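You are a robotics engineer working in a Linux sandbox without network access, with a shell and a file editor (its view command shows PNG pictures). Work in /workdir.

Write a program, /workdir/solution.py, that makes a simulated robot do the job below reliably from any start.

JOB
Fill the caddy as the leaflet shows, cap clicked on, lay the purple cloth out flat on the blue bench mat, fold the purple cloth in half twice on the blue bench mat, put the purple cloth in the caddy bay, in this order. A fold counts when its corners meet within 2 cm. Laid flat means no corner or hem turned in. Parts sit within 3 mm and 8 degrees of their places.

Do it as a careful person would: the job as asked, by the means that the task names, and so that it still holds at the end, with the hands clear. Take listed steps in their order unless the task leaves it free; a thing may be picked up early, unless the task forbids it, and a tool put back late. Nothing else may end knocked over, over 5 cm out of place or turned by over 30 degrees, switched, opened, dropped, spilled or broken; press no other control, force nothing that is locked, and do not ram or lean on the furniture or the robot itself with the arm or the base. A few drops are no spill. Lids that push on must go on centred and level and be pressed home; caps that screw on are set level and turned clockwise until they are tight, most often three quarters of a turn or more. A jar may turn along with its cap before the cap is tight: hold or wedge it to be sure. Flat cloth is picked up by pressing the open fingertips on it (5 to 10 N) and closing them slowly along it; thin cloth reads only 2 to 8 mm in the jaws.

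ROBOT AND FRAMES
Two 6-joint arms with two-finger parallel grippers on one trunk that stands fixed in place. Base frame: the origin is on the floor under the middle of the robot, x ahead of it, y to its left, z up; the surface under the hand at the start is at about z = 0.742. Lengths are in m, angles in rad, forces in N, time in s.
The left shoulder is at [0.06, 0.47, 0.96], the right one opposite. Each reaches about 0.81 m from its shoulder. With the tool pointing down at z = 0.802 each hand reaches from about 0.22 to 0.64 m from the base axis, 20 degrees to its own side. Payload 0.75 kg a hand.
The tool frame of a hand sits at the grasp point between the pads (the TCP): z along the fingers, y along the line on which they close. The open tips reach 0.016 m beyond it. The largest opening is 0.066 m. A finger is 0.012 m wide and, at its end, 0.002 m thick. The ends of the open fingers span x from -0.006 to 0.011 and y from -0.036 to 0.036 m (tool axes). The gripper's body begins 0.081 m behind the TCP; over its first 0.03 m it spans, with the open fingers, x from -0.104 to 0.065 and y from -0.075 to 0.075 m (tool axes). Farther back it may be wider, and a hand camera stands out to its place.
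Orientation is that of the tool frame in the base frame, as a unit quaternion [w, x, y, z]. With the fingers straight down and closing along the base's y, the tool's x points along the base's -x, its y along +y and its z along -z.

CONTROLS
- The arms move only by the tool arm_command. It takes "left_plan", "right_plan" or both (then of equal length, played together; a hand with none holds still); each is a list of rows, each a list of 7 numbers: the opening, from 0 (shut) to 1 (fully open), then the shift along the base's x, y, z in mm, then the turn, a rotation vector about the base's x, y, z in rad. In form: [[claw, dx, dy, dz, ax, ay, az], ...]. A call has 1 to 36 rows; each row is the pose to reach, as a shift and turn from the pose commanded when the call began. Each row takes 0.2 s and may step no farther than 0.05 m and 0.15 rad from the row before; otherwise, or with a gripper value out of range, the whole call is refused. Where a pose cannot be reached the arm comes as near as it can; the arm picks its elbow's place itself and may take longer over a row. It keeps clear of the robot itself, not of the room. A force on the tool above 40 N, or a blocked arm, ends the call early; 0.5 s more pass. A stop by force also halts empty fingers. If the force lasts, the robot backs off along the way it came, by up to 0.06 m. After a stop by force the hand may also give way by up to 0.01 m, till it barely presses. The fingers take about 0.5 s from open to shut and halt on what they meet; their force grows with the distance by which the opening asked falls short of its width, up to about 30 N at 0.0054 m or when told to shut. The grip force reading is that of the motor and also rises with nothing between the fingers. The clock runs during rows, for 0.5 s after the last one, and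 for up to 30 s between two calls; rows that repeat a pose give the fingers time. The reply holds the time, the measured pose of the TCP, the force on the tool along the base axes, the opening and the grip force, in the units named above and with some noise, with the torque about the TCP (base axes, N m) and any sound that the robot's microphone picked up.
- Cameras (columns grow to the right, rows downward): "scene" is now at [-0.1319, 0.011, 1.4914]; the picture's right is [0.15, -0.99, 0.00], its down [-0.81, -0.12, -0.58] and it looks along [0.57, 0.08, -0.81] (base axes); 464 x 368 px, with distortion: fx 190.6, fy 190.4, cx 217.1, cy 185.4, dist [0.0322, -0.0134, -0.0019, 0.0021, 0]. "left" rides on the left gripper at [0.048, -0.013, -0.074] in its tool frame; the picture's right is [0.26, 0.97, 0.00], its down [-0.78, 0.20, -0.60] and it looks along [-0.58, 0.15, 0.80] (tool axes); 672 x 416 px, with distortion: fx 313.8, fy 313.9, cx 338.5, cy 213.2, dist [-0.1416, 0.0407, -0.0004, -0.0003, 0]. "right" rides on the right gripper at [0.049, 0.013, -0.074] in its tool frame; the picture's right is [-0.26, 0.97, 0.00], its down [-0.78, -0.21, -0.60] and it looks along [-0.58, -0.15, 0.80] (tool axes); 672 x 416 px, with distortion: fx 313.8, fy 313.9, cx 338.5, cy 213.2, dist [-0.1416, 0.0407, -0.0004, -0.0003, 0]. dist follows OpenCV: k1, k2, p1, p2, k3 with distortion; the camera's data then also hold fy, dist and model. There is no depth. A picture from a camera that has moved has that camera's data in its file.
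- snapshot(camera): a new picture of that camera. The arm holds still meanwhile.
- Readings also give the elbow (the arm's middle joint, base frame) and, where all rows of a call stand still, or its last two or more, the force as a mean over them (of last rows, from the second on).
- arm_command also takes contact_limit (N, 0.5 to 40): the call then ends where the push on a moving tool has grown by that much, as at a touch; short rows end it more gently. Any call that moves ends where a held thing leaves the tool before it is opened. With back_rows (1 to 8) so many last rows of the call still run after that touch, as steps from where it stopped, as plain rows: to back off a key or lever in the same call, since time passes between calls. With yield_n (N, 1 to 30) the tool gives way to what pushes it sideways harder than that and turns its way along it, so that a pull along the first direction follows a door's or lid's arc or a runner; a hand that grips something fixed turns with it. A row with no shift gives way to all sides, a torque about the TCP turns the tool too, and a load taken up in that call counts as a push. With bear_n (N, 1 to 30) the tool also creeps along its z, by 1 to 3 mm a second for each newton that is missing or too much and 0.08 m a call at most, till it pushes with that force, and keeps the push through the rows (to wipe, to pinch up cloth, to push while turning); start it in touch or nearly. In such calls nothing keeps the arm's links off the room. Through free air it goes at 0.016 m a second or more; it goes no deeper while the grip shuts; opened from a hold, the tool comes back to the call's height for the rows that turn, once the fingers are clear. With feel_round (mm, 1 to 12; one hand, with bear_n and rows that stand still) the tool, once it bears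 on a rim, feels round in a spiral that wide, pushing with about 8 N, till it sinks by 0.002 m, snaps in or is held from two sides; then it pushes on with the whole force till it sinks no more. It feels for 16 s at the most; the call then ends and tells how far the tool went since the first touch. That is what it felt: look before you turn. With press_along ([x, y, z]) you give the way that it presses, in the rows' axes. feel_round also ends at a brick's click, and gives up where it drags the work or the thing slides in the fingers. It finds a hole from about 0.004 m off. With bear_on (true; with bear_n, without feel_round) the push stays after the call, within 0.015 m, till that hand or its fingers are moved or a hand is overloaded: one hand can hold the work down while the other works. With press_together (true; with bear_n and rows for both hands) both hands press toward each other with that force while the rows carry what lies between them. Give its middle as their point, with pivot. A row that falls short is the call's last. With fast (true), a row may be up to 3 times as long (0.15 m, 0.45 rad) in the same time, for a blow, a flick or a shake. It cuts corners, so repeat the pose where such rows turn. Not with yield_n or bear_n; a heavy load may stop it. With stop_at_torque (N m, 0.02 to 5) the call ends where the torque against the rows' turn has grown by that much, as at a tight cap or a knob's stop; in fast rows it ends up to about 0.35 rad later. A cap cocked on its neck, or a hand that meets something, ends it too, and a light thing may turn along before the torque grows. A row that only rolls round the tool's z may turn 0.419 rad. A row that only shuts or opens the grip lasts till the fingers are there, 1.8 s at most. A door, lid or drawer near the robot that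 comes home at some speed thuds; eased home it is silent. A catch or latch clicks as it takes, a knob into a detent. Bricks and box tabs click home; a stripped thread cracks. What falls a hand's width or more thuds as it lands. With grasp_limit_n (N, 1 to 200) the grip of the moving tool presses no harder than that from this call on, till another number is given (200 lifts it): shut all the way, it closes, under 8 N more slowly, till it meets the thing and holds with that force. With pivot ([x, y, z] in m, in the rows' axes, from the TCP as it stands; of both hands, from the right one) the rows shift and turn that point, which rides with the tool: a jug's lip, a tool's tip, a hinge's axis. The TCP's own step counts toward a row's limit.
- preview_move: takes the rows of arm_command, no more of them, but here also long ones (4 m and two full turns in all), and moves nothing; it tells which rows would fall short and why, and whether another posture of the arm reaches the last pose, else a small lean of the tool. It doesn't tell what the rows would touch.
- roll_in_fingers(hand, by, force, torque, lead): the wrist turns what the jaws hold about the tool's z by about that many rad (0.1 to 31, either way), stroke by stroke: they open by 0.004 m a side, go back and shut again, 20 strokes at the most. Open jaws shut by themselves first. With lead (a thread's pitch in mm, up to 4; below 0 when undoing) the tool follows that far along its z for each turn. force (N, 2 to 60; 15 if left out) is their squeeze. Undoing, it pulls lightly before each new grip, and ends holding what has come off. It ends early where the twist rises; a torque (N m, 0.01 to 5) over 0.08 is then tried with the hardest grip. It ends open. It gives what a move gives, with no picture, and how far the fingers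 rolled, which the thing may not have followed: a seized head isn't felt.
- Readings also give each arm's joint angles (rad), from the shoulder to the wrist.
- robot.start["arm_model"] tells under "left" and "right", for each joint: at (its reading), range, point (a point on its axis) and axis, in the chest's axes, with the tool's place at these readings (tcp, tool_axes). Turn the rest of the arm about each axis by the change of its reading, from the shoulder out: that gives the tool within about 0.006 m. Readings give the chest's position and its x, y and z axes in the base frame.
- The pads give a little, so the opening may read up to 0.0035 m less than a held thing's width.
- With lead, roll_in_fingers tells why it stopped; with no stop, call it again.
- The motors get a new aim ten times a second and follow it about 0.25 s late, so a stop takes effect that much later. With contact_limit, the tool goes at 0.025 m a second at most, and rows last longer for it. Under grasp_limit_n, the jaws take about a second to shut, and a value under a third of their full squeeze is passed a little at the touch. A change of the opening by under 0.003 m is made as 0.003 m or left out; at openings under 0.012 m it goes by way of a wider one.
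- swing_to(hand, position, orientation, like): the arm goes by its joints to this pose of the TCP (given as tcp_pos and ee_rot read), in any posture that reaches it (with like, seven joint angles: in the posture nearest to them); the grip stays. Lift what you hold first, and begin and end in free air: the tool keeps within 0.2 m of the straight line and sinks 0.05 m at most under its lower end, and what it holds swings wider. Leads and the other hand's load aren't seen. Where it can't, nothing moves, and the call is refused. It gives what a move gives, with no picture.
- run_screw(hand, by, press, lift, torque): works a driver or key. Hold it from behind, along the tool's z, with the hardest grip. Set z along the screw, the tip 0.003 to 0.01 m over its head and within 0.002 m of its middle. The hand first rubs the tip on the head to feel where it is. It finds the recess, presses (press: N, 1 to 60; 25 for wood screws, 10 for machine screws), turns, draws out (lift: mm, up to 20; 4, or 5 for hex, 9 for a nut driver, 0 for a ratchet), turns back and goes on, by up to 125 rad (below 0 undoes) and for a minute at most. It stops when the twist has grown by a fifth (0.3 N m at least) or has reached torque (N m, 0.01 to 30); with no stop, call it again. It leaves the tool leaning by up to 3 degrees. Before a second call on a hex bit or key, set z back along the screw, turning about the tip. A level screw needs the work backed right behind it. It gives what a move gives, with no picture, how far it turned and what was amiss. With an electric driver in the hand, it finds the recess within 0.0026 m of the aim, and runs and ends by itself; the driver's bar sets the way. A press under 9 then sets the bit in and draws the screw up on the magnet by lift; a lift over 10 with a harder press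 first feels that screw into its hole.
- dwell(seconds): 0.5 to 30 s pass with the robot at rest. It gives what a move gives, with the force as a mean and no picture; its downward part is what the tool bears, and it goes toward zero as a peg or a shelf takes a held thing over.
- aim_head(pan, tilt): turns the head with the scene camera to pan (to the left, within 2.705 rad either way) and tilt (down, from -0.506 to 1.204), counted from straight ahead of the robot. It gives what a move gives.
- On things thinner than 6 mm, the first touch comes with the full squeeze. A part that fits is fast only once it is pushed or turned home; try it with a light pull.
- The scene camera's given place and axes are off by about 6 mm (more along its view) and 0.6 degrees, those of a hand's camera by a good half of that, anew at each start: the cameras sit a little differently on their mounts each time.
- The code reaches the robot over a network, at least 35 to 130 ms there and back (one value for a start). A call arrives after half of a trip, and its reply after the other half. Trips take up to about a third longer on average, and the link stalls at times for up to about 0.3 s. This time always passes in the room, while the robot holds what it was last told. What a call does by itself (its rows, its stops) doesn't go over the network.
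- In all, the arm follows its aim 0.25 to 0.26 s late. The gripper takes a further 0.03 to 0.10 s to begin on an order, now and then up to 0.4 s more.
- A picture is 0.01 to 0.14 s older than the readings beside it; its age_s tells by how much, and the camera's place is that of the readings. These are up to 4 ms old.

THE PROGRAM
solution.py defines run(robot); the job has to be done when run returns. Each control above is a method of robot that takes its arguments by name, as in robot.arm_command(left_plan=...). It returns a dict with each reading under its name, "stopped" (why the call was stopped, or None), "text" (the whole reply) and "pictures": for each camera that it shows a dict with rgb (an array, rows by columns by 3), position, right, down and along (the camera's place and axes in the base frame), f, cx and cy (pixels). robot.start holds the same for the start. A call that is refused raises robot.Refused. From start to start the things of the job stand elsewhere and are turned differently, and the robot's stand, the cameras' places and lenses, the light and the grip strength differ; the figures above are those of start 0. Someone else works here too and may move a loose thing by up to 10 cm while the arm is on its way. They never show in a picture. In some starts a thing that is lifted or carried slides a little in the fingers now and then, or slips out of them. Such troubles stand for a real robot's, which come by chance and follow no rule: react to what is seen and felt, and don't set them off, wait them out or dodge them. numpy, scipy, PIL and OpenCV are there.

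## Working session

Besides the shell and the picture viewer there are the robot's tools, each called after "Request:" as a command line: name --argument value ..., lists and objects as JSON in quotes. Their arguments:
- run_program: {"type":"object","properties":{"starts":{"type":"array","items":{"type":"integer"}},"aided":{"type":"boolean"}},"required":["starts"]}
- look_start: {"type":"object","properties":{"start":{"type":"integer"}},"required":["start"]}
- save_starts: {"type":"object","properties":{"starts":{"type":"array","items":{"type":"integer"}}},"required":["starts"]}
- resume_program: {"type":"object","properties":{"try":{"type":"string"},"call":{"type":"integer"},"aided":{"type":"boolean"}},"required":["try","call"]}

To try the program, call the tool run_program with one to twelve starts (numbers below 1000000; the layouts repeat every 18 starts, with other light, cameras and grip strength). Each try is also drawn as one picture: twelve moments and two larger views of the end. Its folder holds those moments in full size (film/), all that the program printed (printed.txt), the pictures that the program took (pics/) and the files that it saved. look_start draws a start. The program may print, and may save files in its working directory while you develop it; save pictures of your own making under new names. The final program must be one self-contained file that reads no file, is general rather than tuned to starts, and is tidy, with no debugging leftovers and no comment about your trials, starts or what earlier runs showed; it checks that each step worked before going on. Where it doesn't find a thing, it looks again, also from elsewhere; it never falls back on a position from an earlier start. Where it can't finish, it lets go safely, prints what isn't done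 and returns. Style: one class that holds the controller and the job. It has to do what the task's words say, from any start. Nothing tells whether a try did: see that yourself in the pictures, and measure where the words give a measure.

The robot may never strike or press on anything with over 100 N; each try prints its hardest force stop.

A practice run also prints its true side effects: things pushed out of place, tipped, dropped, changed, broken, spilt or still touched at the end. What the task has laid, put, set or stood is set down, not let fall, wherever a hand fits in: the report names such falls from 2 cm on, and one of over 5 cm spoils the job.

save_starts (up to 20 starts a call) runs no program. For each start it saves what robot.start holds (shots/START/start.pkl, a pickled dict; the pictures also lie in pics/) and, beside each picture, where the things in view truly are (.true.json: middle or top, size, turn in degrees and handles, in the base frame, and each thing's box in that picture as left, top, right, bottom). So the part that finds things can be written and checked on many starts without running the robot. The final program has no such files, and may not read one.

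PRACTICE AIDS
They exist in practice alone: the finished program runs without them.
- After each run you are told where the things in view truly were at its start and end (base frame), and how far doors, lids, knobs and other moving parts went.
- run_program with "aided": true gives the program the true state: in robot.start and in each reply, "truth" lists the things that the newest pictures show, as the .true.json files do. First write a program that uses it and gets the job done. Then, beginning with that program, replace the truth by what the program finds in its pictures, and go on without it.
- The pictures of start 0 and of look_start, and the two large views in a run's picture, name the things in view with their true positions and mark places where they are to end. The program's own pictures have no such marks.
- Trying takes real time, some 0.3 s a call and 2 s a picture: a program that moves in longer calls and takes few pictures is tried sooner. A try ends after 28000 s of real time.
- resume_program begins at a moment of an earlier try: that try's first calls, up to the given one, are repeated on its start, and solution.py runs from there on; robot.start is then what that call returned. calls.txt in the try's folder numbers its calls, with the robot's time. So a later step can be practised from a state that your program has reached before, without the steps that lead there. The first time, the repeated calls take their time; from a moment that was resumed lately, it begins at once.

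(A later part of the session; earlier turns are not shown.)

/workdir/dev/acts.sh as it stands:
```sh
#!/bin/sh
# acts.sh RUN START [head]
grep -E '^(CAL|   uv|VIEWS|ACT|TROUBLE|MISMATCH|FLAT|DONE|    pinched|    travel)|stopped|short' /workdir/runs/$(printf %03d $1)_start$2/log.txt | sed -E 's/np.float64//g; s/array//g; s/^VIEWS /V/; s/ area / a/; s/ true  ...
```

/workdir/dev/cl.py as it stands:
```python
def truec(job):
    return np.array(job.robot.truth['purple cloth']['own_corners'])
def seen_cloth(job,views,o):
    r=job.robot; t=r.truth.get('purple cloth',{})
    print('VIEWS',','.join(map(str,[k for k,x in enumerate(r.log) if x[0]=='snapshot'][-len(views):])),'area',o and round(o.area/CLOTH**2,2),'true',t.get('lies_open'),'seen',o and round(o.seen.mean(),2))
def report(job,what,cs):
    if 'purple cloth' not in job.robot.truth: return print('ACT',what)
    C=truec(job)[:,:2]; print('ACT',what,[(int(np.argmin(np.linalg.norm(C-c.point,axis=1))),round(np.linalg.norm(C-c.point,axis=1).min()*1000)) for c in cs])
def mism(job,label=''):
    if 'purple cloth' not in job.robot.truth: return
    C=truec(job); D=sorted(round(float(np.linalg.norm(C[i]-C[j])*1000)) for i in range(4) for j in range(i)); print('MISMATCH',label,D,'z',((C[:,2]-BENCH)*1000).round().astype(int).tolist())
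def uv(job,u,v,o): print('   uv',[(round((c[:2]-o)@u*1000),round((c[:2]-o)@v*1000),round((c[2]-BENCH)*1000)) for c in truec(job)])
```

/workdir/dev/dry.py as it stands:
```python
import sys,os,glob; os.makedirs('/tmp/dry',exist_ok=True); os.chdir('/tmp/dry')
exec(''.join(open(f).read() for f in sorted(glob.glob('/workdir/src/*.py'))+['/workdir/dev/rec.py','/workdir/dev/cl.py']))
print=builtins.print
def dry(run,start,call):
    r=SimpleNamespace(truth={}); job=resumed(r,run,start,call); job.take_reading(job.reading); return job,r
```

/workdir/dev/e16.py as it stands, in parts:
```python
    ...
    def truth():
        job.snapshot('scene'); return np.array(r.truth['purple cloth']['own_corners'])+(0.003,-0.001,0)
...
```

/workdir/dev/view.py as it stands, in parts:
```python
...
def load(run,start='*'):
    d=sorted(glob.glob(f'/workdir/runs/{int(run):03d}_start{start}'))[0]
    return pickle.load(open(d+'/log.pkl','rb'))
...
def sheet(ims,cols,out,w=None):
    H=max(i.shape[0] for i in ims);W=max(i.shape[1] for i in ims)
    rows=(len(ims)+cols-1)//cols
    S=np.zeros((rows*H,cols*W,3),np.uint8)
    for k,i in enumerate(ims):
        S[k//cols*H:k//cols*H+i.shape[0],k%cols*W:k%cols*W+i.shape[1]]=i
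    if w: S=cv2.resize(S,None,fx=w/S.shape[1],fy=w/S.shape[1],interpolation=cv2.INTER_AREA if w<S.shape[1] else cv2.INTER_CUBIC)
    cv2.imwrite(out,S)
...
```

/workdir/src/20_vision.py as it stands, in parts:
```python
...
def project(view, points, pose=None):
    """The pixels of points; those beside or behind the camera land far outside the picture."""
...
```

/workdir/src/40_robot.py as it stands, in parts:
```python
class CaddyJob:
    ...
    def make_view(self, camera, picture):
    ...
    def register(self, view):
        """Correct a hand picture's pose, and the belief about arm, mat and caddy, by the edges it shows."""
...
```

```bash
cd /workdir; cat src/50_parts.py; cat dev/rec.py dev/e5.py
```

```text
    # ------------------------------------------------------------ the caddy's parts

    def free_feet(self):
        """The places on the mat where a part can be."""
        feet = carry(self.landmark("mat"), lattice((*-MAT_HALF, 0), (2 * MAT_HALF[0], 0, 0), (0, 2 * MAT_HALF[1], 0), spacing=0.003))
        on_caddy = np.abs(carry(np.linalg.inv(self.landmark("caddy")), feet)[:, :2]) < CADDY_HALF + 0.005
        on_leaflet = np.abs(carry(np.linalg.inv(self.leaflet), feet)[:, :2] - (LEAFLET_FOOT / 2, 0)) < (LEAFLET_FOOT / 2, LEAFLET_HALF)
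        return feet[~on_caddy.all(1) & ~on_leaflet.all(1)]

    def find_parts(self, views, names):
        """Note where the pictures show these parts; returns the names of those found."""
        feet, found = self.free_feet(), []
        for name in [name for name in self.parts if name not in names] + [name for name in PROFILES if name in names]:
            if name in names:
                _, heights, colours = profile_of(name)
                key = next((colour for colour in colours if colour != "light"), "light")
                hints = sum(sample(view.maps[key] * view.clear, project(view, feet + UP * share * heights[-1]))
                            for view in views for share in (0.05, 0.3, 0.6, 0.9))
                likely = feet[hints > 0.5]
                scores = part_likeness(views, name, likely, np.tile(UP, (len(likely), 1)))
                print('    find',name,scores.max(initial=0).round(2),likely[scores.argmax()] if len(likely) else None)
                if scores.max(initial=0) < 0.55:
                    continue
                self.parts[name] = frame(likely[scores.argmax()])
                found.append(name)
            views = [hide(view, carry(self.parts[name], part_points(name))) for view in views]
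        return found

    def seat(self, name):
        """Where a part belongs."""
        if name == "cap":
            return self.parts["bottle"] @ frame(UP * CAP_SEAT)
        return self.landmark("caddy") @ frame((*SOCKETS[name][:2], FLOOR_HEIGHT))

    def plan_grasp(self, name):
        """The handiest grasp of a standing part that leaves the hand room, and the opening for it."""
        radii, heights, _ = profile_of(name)
        gap = 2 * np.interp(GRIP_HEIGHTS[name], heights, radii) + 0.026
        obstacles, points, point = self.obstacles(name), hand_points(gap), carry(self.parts[name], UP * GRIP_HEIGHTS[name])
        options = [(abs(lean - 0.15) + 0.5 * abs(swing), swing, lean)
                   for swing in np.arange(-1.5, 1.6, 0.25) for lean in np.arange(0.0, 1.0, 0.15)]
        best = (0.003, None)
        for _, swing, lean in sorted(options):
            grasp = tool_pose(point, self.heading("right", point) + swing, lean)
            way = [grasp @ frame(-UP * STAND_OFF), grasp, shifted(grasp, UP * 0.045)]
            room = self.clearance(obstacles, points, way)
            if room > best[0] and self.reaches("right", *way):
                best = room + 0.001, grasp
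                if room > 0.011:
                    break
        if best[1] is None:
            raise Trouble(f"no room to grasp the {name}")
        print('    grasp',name,round(best[0],3),round(swing,2),round(lean,2))
        return best[1], gap / OPENING

    def sight(self, name, view):
        """Correct a standing part's place by a near picture; False if it is not where it was."""
        fit = fit_part(view, name, self.parts[name], (0.005, 0.005, 0.001, 0.004, 0.004))
        likeness = part_likeness([view], name, fit.pose[None, :3, 3], fit.pose[None, :3, 2])[0]
        print('    sight',name,(fit.found*1000).round(1),round(fit.support,2),round(likeness,2))
        if fit.support < 0.3 or likeness < 0.4:
            return False
        self.parts[name] = frame((self.tool(view.camera) @ np.linalg.inv(view.tool) @ fit.pose)[:3, 3])
        return True

    def search(self, name):
        """Look over the mat again for a part."""
        views = []
        self.parts.pop(name, None)
        for pose in self.lookouts():
            self.travel("right", pose, grip=1.0)
            views.append(self.look("right"))
        self.find_parts(views, [part for part in PROFILES if part not in self.seated])
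        if name not in self.parts:
            raise Trouble(f"the {name} is not to be seen")

    def pick(self, name):
        """Take a standing part and lift it off the mat."""
        for _ in range(6):
            if name not in self.parts:
                self.search(name)
            grasp, opening = self.plan_grasp(name)
            planned = self.parts[name][:3, 3]
            self.travel("right", grasp @ frame(-UP * STAND_OFF), grip=opening)
            view = self.look("right")
            if not self.sight(name, view):
                if not self.find_parts([view], [name]):
                    self.search(name)
                continue
            shift = self.parts[name][:3, 3] - planned
            if np.linalg.norm(shift) > 0.012:
                continue
            grasp = shifted(grasp, shift)
            self.go("right", grasp @ frame(-UP * STAND_OFF * 0.7), grasp, step=0.015)
            if self.sight(name, self.look("right")):
                self.trim("right", np.zeros(3), self.parts[name][:3, 3])
                self.set_grip("right", 0.0)
                if self.gap("right") > opening * OPENING - 0.032:
                    self.held = name, np.linalg.inv(self.tool("right")) @ self.parts[name]
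                    self.go("right", shifted(self.tool("right"), UP * 0.045), step=0.015)
                    return
                self.set_grip("right", opening)
            self.go("right", self.tool("right") @ frame(-UP * STAND_OFF), step=0.02)
        raise Trouble(f"could not take the {name}")

    def sight_held(self, view):
        """Correct how the held part sits in the fingers."""
        name, in_hand = self.held
        across = carry(frame(axes=in_hand[:3, :3].T), (0, 1, 0))
        in_hand = in_hand @ frame(axes=turn(UP * np.arctan2(-across[0], across[1]))) @ frame(UP * 0)
        fit = fit_part(view, name, view.tool @ in_hand, (0.003, 0.001, 0.003, 0.015, 0.04))
        print('    held',name,(fit.found*1000).round(1),round(fit.support,2),fit.in_view.sum())
        self.held = name, np.linalg.inv(view.tool) @ fit.pose

    def pose_to_hold(self, foot, heading):
        """The tool's pose, at a heading, that holds the part upright with its foot at a point."""
        in_hand = self.held[1]
        up = in_hand[:3, 2]
        across = unit(np.array([0, 1, 0]) - up[1] * up)
        return frame(foot, turn(UP * heading)) @ np.linalg.inv(frame(in_hand[:3, 3], np.c_[np.cross(across, up), across, up]))

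    def plan_fitting(self, name, seat, lift):
        """The heading at which the hand has most room to put the held part on its seat."""
        obstacles, points = self.obstacles(name, "bottle" if name == "cap" else name), hand_points(self.gap("right") + 0.012)
        natural, best = self.heading("right", seat), (-np.inf, None)
        for swing in sorted(np.arange(-1.5, 1.6, 0.25), key=abs):
            way = [self.pose_to_hold(seat + UP * height, natural + swing) for height in (lift + 0.02, 0)]
            room = self.clearance(obstacles, points, way)
            if room > best[0] and self.reaches("right", *way):
                best = room + 0.001, natural + swing
                if room > 0.011:
                    break
        if best[1] is None:
            raise Trouble(f"the place of the {name} is out of reach")
        print('    fitting',name,round(best[0],3),round(swing,2))
        return best[1]

    def foot(self):
        """Where the held part's foot is."""
        return (self.tool("right") @ self.held[1])[:3, 3]

    def aim(self, name):
        """Look at the held part and its seat; returns the seat's point as the arm's readings place it."""
        view = self.look("right")
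        self.sight_held(view)
        if name == "cap":
            self.sight("bottle", hide(view, carry(view.tool @ self.held[1], part_points("cap")), 4))
            return self.seat(name)[:3, 3]
        return (self.tool("right") @ np.linalg.inv(view.tool) @ self.seat(name))[:3, 3]

    def fit_in(self, name):
        """Put the held part into its socket, or the cap onto the bottle."""
        seat = self.seat(name)[:3, 3]
        mouth = 0.0125 if name == "cap" else FOAM_HEIGHT - FLOOR_HEIGHT
        heading = self.plan_fitting(name, seat, mouth)
        self.travel("right", self.pose_to_hold(seat + UP * (mouth + 0.035), heading))
        for height in (0.016, 0.004):
            seat = self.aim(name)
            self.go("right", self.pose_to_hold(seat + UP * (mouth + height), heading), step=0.008)
            print('    off',((self.foot()-seat-UP*mouth)*1000).round(1))
        seat = self.aim(name)
        self.trim("right", self.held[1][:3, 3], seat)
        print('    trimmed',((self.foot()-seat-UP*mouth)*1000).round(1))
        self.go("right", shifted(self.tool("right"), (seat + UP * (mouth - 0.008) - self.foot()) * UP), step=0.004, free=False)
        print('    entered',((self.foot()-seat-UP*mouth)*1000).round(1))
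        if self.foot()[2] > seat[2] + mouth - 0.003:
            self.send({"right": [self.arms["right"].command] * 2}, bear_n=8, feel_round=4, press_along=[0, 0, -1])
            print('    felt',((self.foot()-seat-UP*mouth)*1000).round(1))
        self.go("right", shifted(self.tool("right"), seat - UP * 0.004 - self.foot()), step=0.008, free=False)
        print('    down',((self.foot()-seat)*1000).round(1))
        if name == "cap":
            self.send({"right": [self.arms["right"].command] * 10}, bear_n=20, press_along=[0, 0, -1])
            print('    pressed',((self.foot()-seat)*1000).round(1))
            self.go("right", self.tool("right"), free=False)
        self.aim(name)
        self.parts[name], self.held = frame(self.foot()), None
        self.seated.append(name)
        self.set_grip("right", (self.gap("right") + 0.014) / OPENING)
        self.go("right", shifted(self.tool("right"), UP * 0.07), step=0.02)
        self.sight(name, self.look("right"))

# ---- development harness
import pickle, time, builtins
np.set_printoptions(precision=4,suppress=True,linewidth=200)
_f=open('log.txt','w')
def print(*a,**k): builtins.print(*a,**k,file=_f,flush=True)
def dumps_state(job):
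    d={k:v for k,v in vars(job).items() if k not in('robot','reading','views')}
    d['arms']={h:SimpleNamespace(**{k:v for k,v in vars(a).items() if k!='first_picture'}) for h,a in job.arms.items()}
    return pickle.dumps(d)
class Rec:
    def __init__(s,robot):
        s.robot=robot; s.start=robot.start; s.Refused=robot.Refused; s.log=[]; s.truth={}; s.job=None; s.keep('start',{},robot.start)
    def keep(s,name,kw,r):
        for t in r.get('truth') or []: s.truth[t['name']]=t
        r=dict(r)
        if 'pictures' in r: r['pictures']={c:dict(p,rgb=cv2.imencode('.png',np.ascontiguousarray(p['rgb'][...,::-1]))[1].tobytes()) for c,p in r['pictures'].items()}
        if s.job is not None: r['state']=dumps_state(s.job)
        s.log.append((name,kw,r))
    def __getattr__(s,name):
        def f(**kw):
            t=time.time(); r=getattr(s.robot,name)(**kw); r['wall']=time.time()-t
            s.keep(name,kw,r)
            if 'clock' in r:
                keys=('clock','left_','right_','chest','head pan')
                extra=' | '.join(l for l in r['text'].split('\n') if not l.startswith(keys) and 'joints allow' not in l)
                hs=[h for h in SIDES if h+'_plan' in kw]
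                print(f"  #{len(s.log)-1} t={r['clock']} {name}",*[f"{h[0]} n={len(kw[h+'_plan'])} p={r[h+'_tcp_pos']} F={r[h+'_contact_force']} gap={r[h+'_finger_gap']} gf={r[h+'_finger_force']}" for h in hs],{k:v for k,v in kw.items() if not k.endswith('_plan')} or '',f"w={r['wall']:.1f}",extra[:300])
            else: print(f"  #{len(s.log)-1} {name} {kw if name=='snapshot' else ''}")
            return r
        return f
    def save(s): pickle.dump(s.log,open('log.pkl','wb'))
def run(robot):
    r=Rec(robot)
    try: main(r)
    except Exception:
        import traceback; traceback.print_exc(file=_f); builtins.print(traceback.format_exc().strip().split("\n")[-1][-100:])
    finally: r.save()
_B=[[0.642,-0.187],[0.648,-0.327],[0.667,-0.368],[0.497,-0.221],[0.631,-0.42],[0.647,-0.424],[0.472,-0.297],[0.524,-0.116],[0.514,-0.4],[0.522,-0.335],[0.729,-0.419],[0.661,-0.244],[0.5,-0.089],[0.531,-0.405],[0.588,-0.456],[0.437,-0.096],[0.549,-0.109],[0.605,-0.136]]
def layout(r): return int(np.argmin(np.linalg.norm(np.array(_B)-r.truth['screen cleaner bottle']['centre'][:2],axis=1)))
def corners(r):
    c=r.truth['purple cloth']; C=np.array(c['own_corners']); print('CLOTH',C.round(3).tolist(),'sides',np.linalg.norm(C-np.roll(C,-1,0),axis=1).round(3),{k:v for k,v in c.items() if k not in('name','centre','corners','own_corners','box')}); return C
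def resumed(r,run,start,call):
    """job with the state saved at a snapshot of an earlier try; call counts in that try's own log"""
    log=pickle.load(open(f'/workdir/runs/{run:03d}_start{start}/log.pkl','rb'))
    job=CaddyJob.__new__(CaddyJob); job.__dict__.update(pickle.loads(log[call][2]['state'])); job.robot=r; r.job=job
    job.reading=next((x[2] for x in log[call::-1] if 'left_tcp_pos' in x[2]))
    first=pickle.load(open(f'/workdir/shots/{start%18}/start.pkl','rb'))
    for h,a in job.arms.items(): a.first_picture=a.first_picture if hasattr(a,'first_picture') else first['pictures'][h]
    for x in log[:call+1]:
        for t in x[2].get('truth') or []: r.truth[t['name']]=t
    return job
def main(r):
    job=CaddyJob(r); r.job=job
    job.survey(); print((job.belief*1000).round(1))
    for n in ('bottle','cap','tube','brush'):
        print(n); job.pick(n); job.fit_in(n)
    job.travel('right',job.lookouts()[0]); job.look('right')
```

```bash
cd /workdir; for s in 37 38 41 47; do echo == $s; sh dev/acts.sh 66 $s; done; cat dev/ortho.py | head -40
```

```text
== 37
CAL right [742, 772, 736, 745, 740] 775|CAL left [367, 367, 370, 373] 382
V25,27 a0.22 t0.24|DRAG [(2, 2)]|p [0.0026]
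V40,42 a0.35 t0.35|HANG 0.32 [(2, 11), (3, 6)]|spare 0.08|p [0.0026, 0.0026]
V58,60 a0.87 t0.82|HANG 1.06 [(0, 1), (1, 9)]|spare 0.08|p scoop 0.008|#77 HL|p scoop 0.0019
V88,90 a1.02 t0.99|FLAT? [296 299 301 301.] [2.2 3.2 3.4 4.1]|DONE flat [[4, 5], [0, 2], [-1, -2], [5, -5]]|p [0.0022, 0.0022]|MISMATCH half 0.300 0.131 [5, 28, 289, 292, 294, 297] z [1, 1, 2, 1]|p scoop 0.0032
V127,129 a0.26 t0.26|MISMATCH packet [18, 23, 27, 28, 28, 39] z [1, 12, 16, 1]|   uv [(-4, 29, 1), (-25, -1, 12), (1, 8, 16), (-5, 1, 1)]|
== 38
CAL right [743, 747, 743, 744, 744] 762|CAL left [429, 435, 439, 442] 445
V25,27 a0.25 t0.26|DRAG [(2, 1)]|#32 HL|p [0.0025]
V41,43 a0.49 t0.5|HANG 0.50 [(2, 6), (3, 1)]|spare 0.08|#50 HL|#51 HL|p [0.0025, 0.0025]|#56 right hand out of reach, approached as far as the arm can: row 1 (
V60,62 a0.82 t0.8|HANG 0.89 [(0, 1), (1, 3)]|spare 0.06|p scoop 0.0028|#76 right hand out of reach, approached as far as the arm can: row 3 (|p scoop 0.0022
V90,92 a0.98 t0.96|FLAT? [304 303 280 292.] [2.5 4.5 9.8 3.1]|HANG 0.46 [(3, 3), (2, 1)]|spare 0.06|p scoop 0.0022|#106 right hand out of reach, approached as far as the arm can: row 3 |#107 HL|p scoop 0.002
V119,121 a0.92 t0.92|FLAT? [300 270 296 268.] [1.5 2.5 4.6 4.8]|SMOOTH
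V130,132,134 a0.91 t0.92|FLAT? [299 269 298 268.] [1.7 1.9 4  4.2]|HANG 0.16 [(2, 36), (3, 22)]|spare 0.08|p scoop 0.0092|p scoop 0.0022
V161,163 a0.91 t0.92|FLAT? [299 267 298 267.] [2.8 2.5 4  0.6]|DRAG [(0, 0)]|p [0.0022]
V176,178 a0.61 t0.61|HANG 0.24 [(2, 28), (3, 21)]|spare 0.08|p [0.0031, 0.0028]|
== 41
CAL right [801, 799, 800, 806, 801] 806|CAL left [430, 457, 417, 422] 461
V25,27 a0.27 t0.29|DRAG [(2, 4)]|p [0.002]
V41,43 a0.39 t0.4|HANG 0.46 [(2, 5), (3, 2)]|spare 0.04|p [0.0022, 0.0022]
V58,60 a0.87 t0.87|HANG 1.48 [(0, 5), (1, 9)]|spare 0.04|p scoop 0.0022|p scoop 0.0022
V87,89 a1.02 t0.99|FLAT? [301 304 298 297.] [9  2.2 2.6 1.3]|HANG 1.50 [(3, 7), (2, 10)]|spare 0.04|p scoop 0.0027|#106 HL|p scoop 0.0022
V116,118 a0.92 t0.91|FLAT? [301 270 299 269.] [3.1 4.8 3.1 4.1]|HANG 0.25 [(2, 25), (3, 20)]|spare 0.04|p scoop 0.0018|p scoop 0.0029
V145,147 a0.87 t0.85|HANG 0.47 [(0, 6), (1, 14)]|spare 0.04|p scoop 0.0023|p scoop 0.0014
V175,177 a0.87 t0.84|DRAG [(3, 18)]|p [0.0029]
V190,192 a0.65 t0.66|HANG 0.22 [(0, 19), (3, 15)]|spare 0.04|p scoop 0.0031|p scoop 0.0|T:the scoop took no cloth|
== 47
CAL right [822, 820, 824, 821, 825] 817|CAL left [560, 562, 567, 564] 565
V25,27 a0.29 t0.3|DRAG [(2, 9)]|p [0.0021]
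V40,42 a0.44 t0.44|HANG 0.39 [(2, 24), (3, 6)]|spare 0.04|p [0.0026, 0.0023]
V58,60 a0.86 t0.82|HANG 1.36 [(0, 8), (1, 9)]|spare 0.04|#68 HL|p scoop 0.0022|#76 HL|p scoop 0.0022
V88,90 a1.02 t0.99|FLAT? [297 301 300 299.] [11.4  2.7  4.2  2.9]|HANG 0.63 [(3, 7), (2, 6)]|spare 0.04|#100 HL|p scoop 0.0025|#107 HL|p scoop 0.002
V117,119 a0.92 t0.9|FLAT? [299 272 300 268.] [3.2 4.9 5.7 4.7]|HANG 1.49 [(0, 9), (1, 4)]|spare 0.04|p scoop 0.0023|#136 HL|p scoop 0.002
V146,148 a0.88 t0.83|HANG 0.46 [(3, 23), (2, 13)]|spare 0.04|#157 HL|p scoop 0.0032|p scoop 0.0062
V176,178 a0.85 t0.81|DRAG [(0, 8)]|p [0.0026]
V191,193 a0.55 t0.52|HANG 0.29 [(0, 39), (2, 17)]|T:the cloth is not where it was|
# ortho.py RUN:START:idx,idx ... : top views of the cloth from logged pictures, with true corners and found corners
exec(open('/workdir/dev/dry.py').read())
sys.path.insert(0,'/workdir/dev')
from view import load,rgb as _rgb,sheet
def views_of(run,start,idx,log=None):
    log=log or load(run,start); out=[]
    for k in idx:
        job,r=dry(run,start,k); (c,p),=log[k][2]['pictures'].items(); v=job.make_view(c,dict(p,rgb=_rgb(p))); job.register(v); out.append(v)
    return out,job,r
def topview(views,o,C=None,half=0.24,cell=0.0012,label=''):
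    c=o.centre; grid=ground_grid(c-half,c+half,cell,BENCH+0.002); acc=0; W=1e-9
    for v in views:
        px=project(v,grid); w=sample(v.clear,px)*(0.3/np.linalg.norm(grid-v.pose[:3,3],axis=-1))**12
        acc=acc+w[...,None]*np.stack([sample(np.ascontiguousarray(v.rgb[...,i]),px) for i in (2,1,0)],-1); W=W+w
    im=np.ascontiguousarray(np.clip(acc/W[...,None]*1.2,0,255).astype(np.uint8)[::-1,::-1]); n=im.shape[0]
    P=lambda p: tuple(int(x) for x in (n-1-(np.array(p[:2])-(c-half))/cell)[::-1])
    for k in cloth_corners(o): cv2.circle(im,P(k.point),6,(0,255,0),1); cv2.putText(im,f'{k.score:.2f}',np.add(P(k.point),(6,14)),0,0.4,(0,255,0),1)
    for i,p in enumerate(C if C is not None else []): cv2.circle(im,P(p),2,(0,255,255),-1); cv2.putText(im,str(i),np.add(P(p),(-12,-4)),0,0.5,(0,255,255),1)
    cv2.putText(im,label,(4,16),0,0.55,(255,255,255),1); return im
if __name__=='__main__':
    ims=[]
    for a in sys.argv[2:]:
        run,start,idx=a.split(':'); V,job,r=views_of(int(run),int(start),[int(k) for k in idx.split(',')])
        ims.append(topview(V,cloth_outline(V),np.array(r.truth['purple cloth']['own_corners']),label=a))
    sheet(ims,int(sys.argv[1]),'/workdir/pics/a.png')
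```

```bash
cd /workdir; python3 dev/ortho.py 4 66:37:58,60 66:37:88,90 66:37:127,129 66:38:60,62 66:38:90,92 66:38:119,121 66:41:58,60 66:41:87,89 66:41:116,118 66:47:58,60 66:47:88,90 66:47:117,119 >/dev/null
```

```text
(no output)
```

View /workdir/pics/a.png

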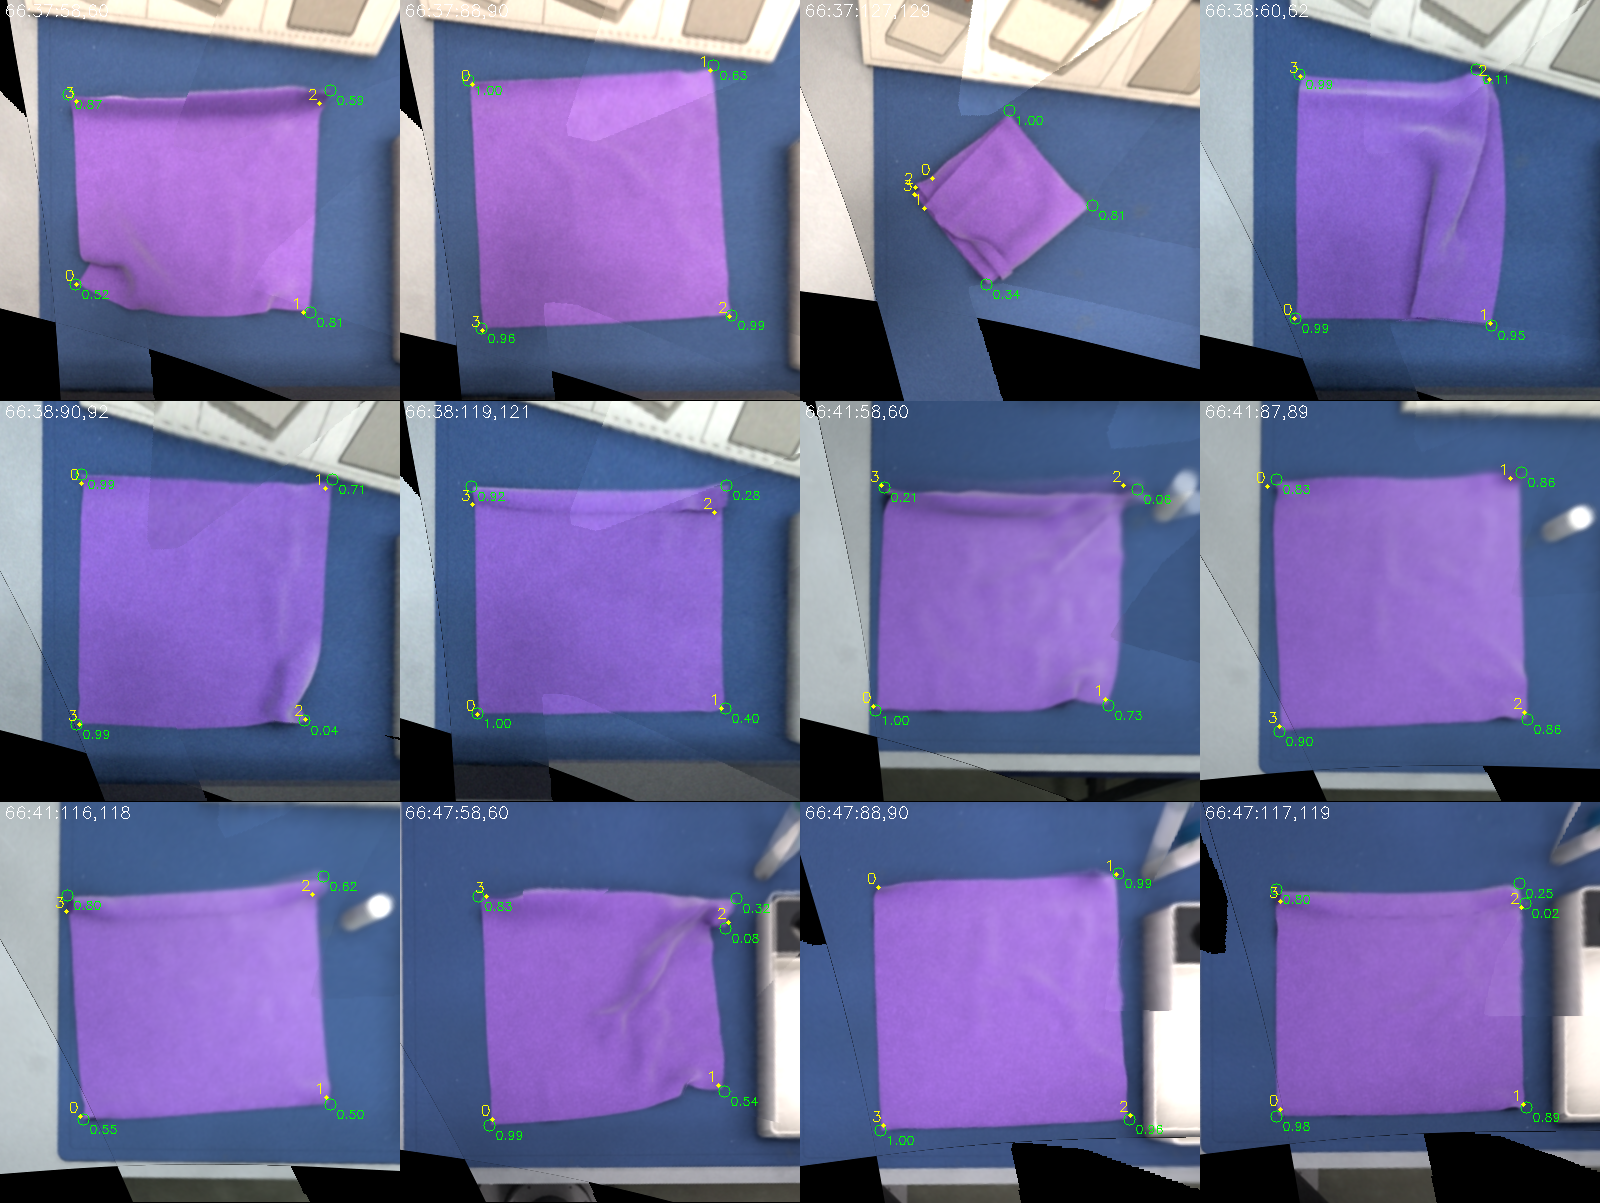

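```bash
cd /workdir; cat dev/z.py; grep CLOTH runs/066_start41/log.txt | head -3; python3 - <<'E'
import pickle,numpy as np
for s,k in ((41,89),(47,90),(37,90),(38,92)):
    log=pickle.load(open(f'runs/066_start{s}/log.pkl','rb'))
    for t in log[k][2].get('truth') or []:
        if t['name']=='purple cloth': print(s,np.round(t['own_corners'],3).tolist())
E
cd dev; cat > zc.py <<'E'
# zc.py RUN:START:idx:corner ... zoom on a true corner
exec(open('/workdir/dev/dry.py').read())
sys.path.insert(0,'/workdir/dev')
from view import load,rgb as _rgb,sheet
ims=[]
for a in sys.argv[2:]:
    run,start,k,c=map(int,a.split(':')); log=load(run,start); job,r=dry(run,start,k); (cam,p),=log[k][2]['pictures'].items()
    v=job.make_view(cam,dict(p,rgb=_rgb(p))); job.register(v); C=np.array(r.truth['purple cloth']['own_corners']); px=project(v,C)
    im=cv2.copyMakeBorder(np.ascontiguousarray(_rgb(p)[...,::-1]),300,300,300,300,0); x,y=np.clip(px[c],-200,[850,600]).astype(int)+300; R=55
    z=cv2.resize(im[y-R:y+R,x-R:x+R],None,fx=3.5,fy=3.5,interpolation=cv2.INTER_CUBIC)
    for i,q in enumerate(px): cv2.circle(z,tuple(((q+300-(x-R,y-R)+0.5)*3.5).astype(int).tolist()),2,(0,255,255),-1)
    cv2.putText(z,a,(4,16),0,0.55,(255,255,255),1); ims.append(z)
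sheet(ims,int(sys.argv[1]),'/workdir/pics/a.png')
E
python3 zc.py 4 66:41:87:0 66:41:89:0 66:47:88:0 66:47:90:0 >/dev/null
```

```text
# z.py RUN:START idx cols : crops round the fingertips
import sys,cv2,numpy as np
from view import load,rgb,sheet
log=load(*sys.argv[1].split(':')); ims=[]
ks=[k for p in sys.argv[2].split(',') for k in range(int(p.split('-')[0]),int(p.split('-')[-1])+1) if k<len(log)]
for k in ks:
    for c,p in log[k][2].get('pictures',{}).items():
        if c=='scene' or k==0: continue
        im=cv2.rotate(rgb(p)[:,:,::-1].copy(),cv2.ROTATE_180); im=im[130:390,150:522].copy()
        cv2.putText(im,f'{k}{c[0]}',(5,25),0,0.9,(0,255,255),2); ims.append(im)
sheet(ims,int(sys.argv[3]),'/workdir/pics/a.png',int(sys.argv[4]) if len(sys.argv)>4 else 1500)
41 [[0.604, 0.076, 0.756], [0.613, -0.216, 0.759], [0.333, -0.232, 0.743], [0.316, 0.062, 0.743]]
47 [[0.597, 0.136, 0.757], [0.613, -0.15, 0.748], [0.324, -0.167, 0.744], [0.312, 0.13, 0.743]]
37 [[0.544, 0.143, 0.749], [0.561, -0.143, 0.743], [0.266, -0.166, 0.745], [0.249, 0.131, 0.743]]
38 [[0.529, 0.14, 0.756], [0.523, -0.152, 0.753], [0.246, -0.128, 0.746], [0.24, 0.143, 0.743]]
```

View /workdir/pics/a.png

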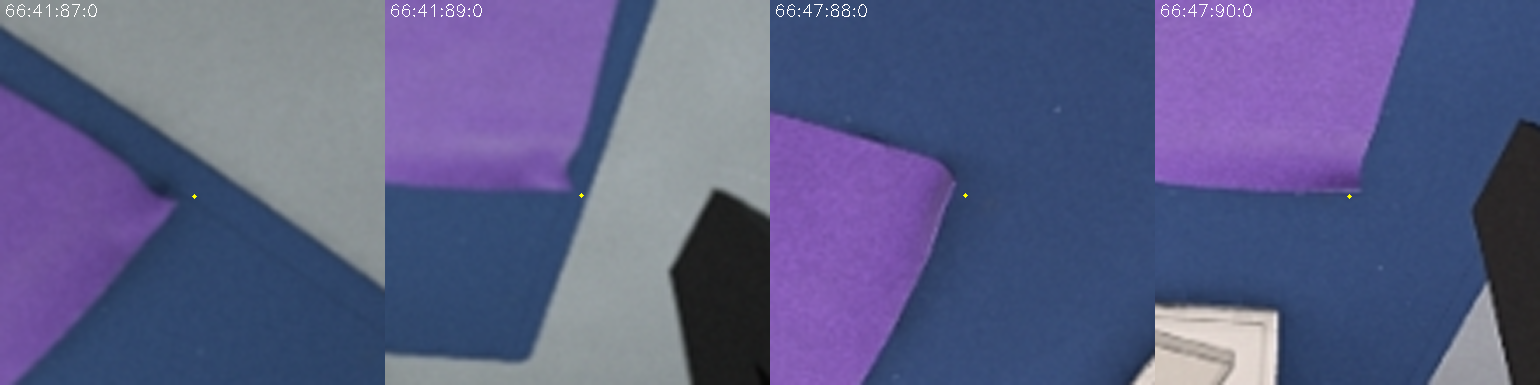

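```bash
cd /workdir; sed -n '/DONE flat/,$p' runs/066_start37/log.txt | cut -c1-150 | grep -v look | head -32; python3 - <<'E'
import pickle,numpy as np
log=pickle.load(open(f'/workdir/runs/066_start37/log.pkl','rb'))
for k in range(88,len(log)):
    for t in log[k][2].get('truth') or []:
        if t['name']=='purple cloth' and k<112: print(k,np.round(t['own_corners'],3).tolist())
E
```

```text
DONE flat [[4, 5], [0, 2], [-1, -2], [5, -5]]
  #91 t=219.0 arm_command l n=11 p=[0.3917, 0.1302, 0.8246] F=[1.1, 0.0, 0.9] gap=0.0442 gf=0.0  w=2.0 
  #92 snapshot {'camera': 'left'}
  #93 t=223.2 arm_command r n=16 p=[0.4089, -0.1519, 0.8141] F=[-3.3, -1.7, 0.6] gap=0.0435 gf=0.0  w=2.0 
  #94 snapshot {'camera': 'right'}
  #95 t=226.3 arm_command l n=6 p=[0.3989, 0.1275, 0.7746] F=[-2.0, 2.1, 1.8] gap=0.0442 gf=0.0 r n=6 p=[0.4131, -0.144, 0.7693] F=[-3.0, -2.9, 1.1] g
  #96 t=228.2 arm_command l n=6 p=[0.3993, 0.126, 0.7619] F=[-4.5, 5.3, 9.4] gap=0.0438 gf=0.0 r n=6 p=[0.4142, -0.143, 0.7608] F=[-5.0, -6.8, 12.5] g
  #97 t=233.3 arm_command l n=11 p=[0.4002, 0.1237, 0.7619] F=[-0.7, 2.7, 8.1] gap=0.0022 gf=33.2 r n=11 p=[0.414, -0.14, 0.7609] F=[-2.4, -2.5, 7.2] 
  #98 t=235.0 arm_command l n=5 p=[0.3997, 0.1236, 0.7725] F=[0.0, -0.4, -2.1] gap=0.0022 gf=32.9 r n=5 p=[0.4145, -0.1389, 0.7772] F=[0.8, 1.6, -2.6]
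    pinched [0.0022, 0.0022]
  #99 t=243.6 arm_command l n=36 p=[0.4875, 0.1046, 0.842] F=[-5.1, 3.1, 1.0] gap=0.0022 gf=33.1 r n=36 p=[0.2786, -0.0686, 0.8409] F=[0.4, 2.2, 1.3] 
  #100 t=246.4 arm_command l n=11 p=[0.5381, 0.0376, 0.7716] F=[-3.5, 3.2, 1.2] gap=0.0022 gf=32.9 r n=11 p=[0.334, -0.1383, 0.7803] F=[-0.5, 0.7, 0.5
  #101 t=248.6 arm_command l n=4 p=[0.5376, 0.0383, 0.7714] F=[-2.4, 2.6, 0.9] gap=0.0291 gf=0.1  w=5.8 
  #102 t=250.7 arm_command l n=7 p=[0.5378, 0.0367, 0.8357] F=[0.7, 0.9, -2.2] gap=0.0291 gf=0.0  w=4.4 
  #103 t=253.5 arm_command l n=9 p=[0.4601, 0.1332, 0.9347] F=[5.6, -4.6, 0.2] gap=0.0659 gf=0.0  w=6.9 
  #104 snapshot {'camera': 'left'}
  #105 t=256.6 arm_command l n=10 p=[0.2219, -0.0321, 0.924] F=[-1.8, 7.5, -0.9] gap=0.0659 gf=0.0  w=9.6 
  #106 snapshot {'camera': 'left'}
MISMATCH half 0.300 0.131 [5, 28, 289, 292, 294, 297] z [1, 1, 2, 1]
  #107 t=258.8 arm_command r n=4 p=[0.3356, -0.1391, 0.7795] F=[0.8, 0.9, 0.2] gap=0.0022 gf=33.1  w=6.6 
  #108 t=262.7 arm_command l n=16 p=[0.2633, -0.0408, 0.8249] F=[2.3, -6.0, -0.7] gap=0.048 gf=0.1  w=8.2 
  #109 snapshot {'camera': 'left'}
  #110 t=264.9 arm_command l n=6 p=[0.2619, -0.0427, 0.7751] F=[-0.2, -0.6, 3.0] gap=0.048 gf=0.0  w=5.9 
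  #111 t=266.7 arm_command l n=6 p=[0.2616, -0.0432, 0.7666] F=[-1.0, 1.5, 4.8] gap=0.048 gf=0.1 {'bear_n': 7, 'press_along': [0, 0, -1]} w=6.2 
  #112 t=268.1 arm_command l n=4 p=[0.2602, -0.0418, 0.763] F=[-0.9, -3.4, 8.5] gap=0.0416 gf=1.9 {'bear_n': 7, 'press_along': [0, 0, -1]} w=4.3 
  #113 t=270.0 arm_command l n=4 p=[0.2635, -0.0391, 0.7627] F=[-1.5, -5.5, 7.6] gap=0.0346 gf=0.1 {'bear_n': 7, 'press_along': [0, 0, -1]} w=5.0 
  #114 t=271.9 arm_command l n=4 p=[0.2704, -0.0339, 0.7629] F=[-1.9, -3.9, 7.8] gap=0.0272 gf=0.1 {'bear_n': 7, 'press_along': [0, 0, -1]} w=5.1 
  #115 t=273.8 arm_command l n=4 p=[0.2737, -0.0311, 0.763] F=[-1.9, -1.5, 7.4] gap=0.0205 gf=0.1 {'bear_n': 7, 'press_along': [0, 0, -1]} w=5.0 
  #116 t=275.2 arm_command l n=4 p=[0.2767, -0.029, 0.7633] F=[-2.0, -0.8, 10.1] gap=0.0122 gf=1.4 {'bear_n': 7, 'press_along': [0, 0, -1]} w=3.9 
  #117 t=276.6 arm_command l n=4 p=[0.2775, -0.029, 0.7632] F=[-1.4, -3.5, 7.8] gap=0.0048 gf=8.6 {'bear_n': 7, 'press_along': [0, 0, -1]} w=4.3 
  #118 t=278.0 arm_command l n=4 p=[0.2818, -0.0245, 0.7735] F=[2.1, -5.4, -2.0] gap=0.0032 gf=3.9  w=4.4 
    pinched scoop 0.0032
88 [[0.544, 0.143, 0.749], [0.561, -0.143, 0.743], [0.266, -0.166, 0.745], [0.249, 0.131, 0.743]]
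89 [[0.544, 0.143, 0.749], [0.561, -0.143, 0.743], [0.266, -0.166, 0.745], [0.249, 0.131, 0.743]]
90 [[0.544, 0.143, 0.749], [0.561, -0.143, 0.743], [0.266, -0.166, 0.745], [0.249, 0.131, 0.743]]
91 [[0.544, 0.143, 0.749], [0.561, -0.143, 0.743], [0.266, -0.166, 0.745], [0.249, 0.131, 0.743]]
92 [[0.544, 0.143, 0.749], [0.561, -0.143, 0.743], [0.266, -0.166, 0.745], [0.249, 0.131, 0.743]]
93 [[0.544, 0.143, 0.749], [0.561, -0.143, 0.743], [0.266, -0.166, 0.745], [0.249, 0.131, 0.743]]
94 [[0.544, 0.143, 0.749], [0.561, -0.143, 0.743], [0.266, -0.166, 0.745], [0.249, 0.131, 0.743]]
95 [[0.544, 0.143, 0.749], [0.561, -0.143, 0.743], [0.266, -0.166, 0.745], [0.249, 0.131, 0.743]]
96 [[0.544, 0.143, 0.749], [0.561, -0.143, 0.743], [0.266, -0.166, 0.745], [0.249, 0.131, 0.743]]
97 [[0.528, 0.148, 0.75], [0.546, -0.146, 0.743], [0.283, -0.165, 0.744], [0.268, 0.133, 0.743]]
98 [[0.527, 0.147, 0.749], [0.546, -0.146, 0.743], [0.286, -0.165, 0.745], [0.268, 0.133, 0.743]]
99 [[0.47, 0.147, 0.743], [0.241, -0.02, 0.743], [0.228, -0.02, 0.743], [0.452, 0.168, 0.743]]
100 [[0.489, 0.121, 0.743], [0.246, -0.041, 0.743], [0.241, -0.042, 0.744], [0.471, 0.143, 0.743]]
101 [[0.489, 0.121, 0.743], [0.246, -0.041, 0.743], [0.241, -0.042, 0.744], [0.47, 0.143, 0.743]]
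102 [[0.489, 0.121, 0.743], [0.246, -0.041, 0.743], [0.241, -0.042, 0.744], [0.47, 0.143, 0.743]]
103 [[0.489, 0.121, 0.743], [0.246, -0.041, 0.743], [0.241, -0.042, 0.744], [0.47, 0.143, 0.743]]
104 [[0.489, 0.121, 0.743], [0.246, -0.041, 0.743], [0.241, -0.042, 0.744], [0.47, 0.143, 0.743]]
105 [[0.489, 0.121, 0.743], [0.246, -0.041, 0.743], [0.241, -0.042, 0.744], [0.47, 0.142, 0.743]]
106 [[0.489, 0.121, 0.743], [0.246, -0.041, 0.743], [0.241, -0.042, 0.744], [0.47, 0.142, 0.743]]
107 [[0.489, 0.121, 0.743], [0.246, -0.041, 0.743], [0.241, -0.042, 0.744], [0.47, 0.142, 0.743]]
108 [[0.489, 0.121, 0.743], [0.246, -0.041, 0.743], [0.241, -0.041, 0.744], [0.47, 0.142, 0.743]]
109 [[0.489, 0.121, 0.743], [0.246, -0.041, 0.743], [0.241, -0.041, 0.744], [0.47, 0.142, 0.743]]
110 [[0.489, 0.121, 0.743], [0.246, -0.041, 0.743], [0.241, -0.042, 0.744], [0.47, 0.142, 0.743]]
111 [[0.488, 0.121, 0.743], [0.246, -0.042, 0.743], [0.241, -0.044, 0.745], [0.47, 0.142, 0.743]]
```

```bash
cd /workdir/dev; python3 zc.py 4 66:37:104:0 66:37:106:0 66:37:127:0 66:37:129:0 >/dev/null; cp ../pics/a.png ../pics/b.png; python3 view.py 66:37 104-106 2 1400 >/dev/null; python3 - <<'E'
import cv2,numpy as np
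a=cv2.imread('/workdir/pics/a.png'); b=cv2.imread('/workdir/pics/b.png'); b=cv2.resize(b,(a.shape[1],b.shape[0]*a.shape[1]//b.shape[1])); cv2.imwrite('/workdir/pics/a.png',np.vstack([a,b]))
E
```

```text
(no output)
```

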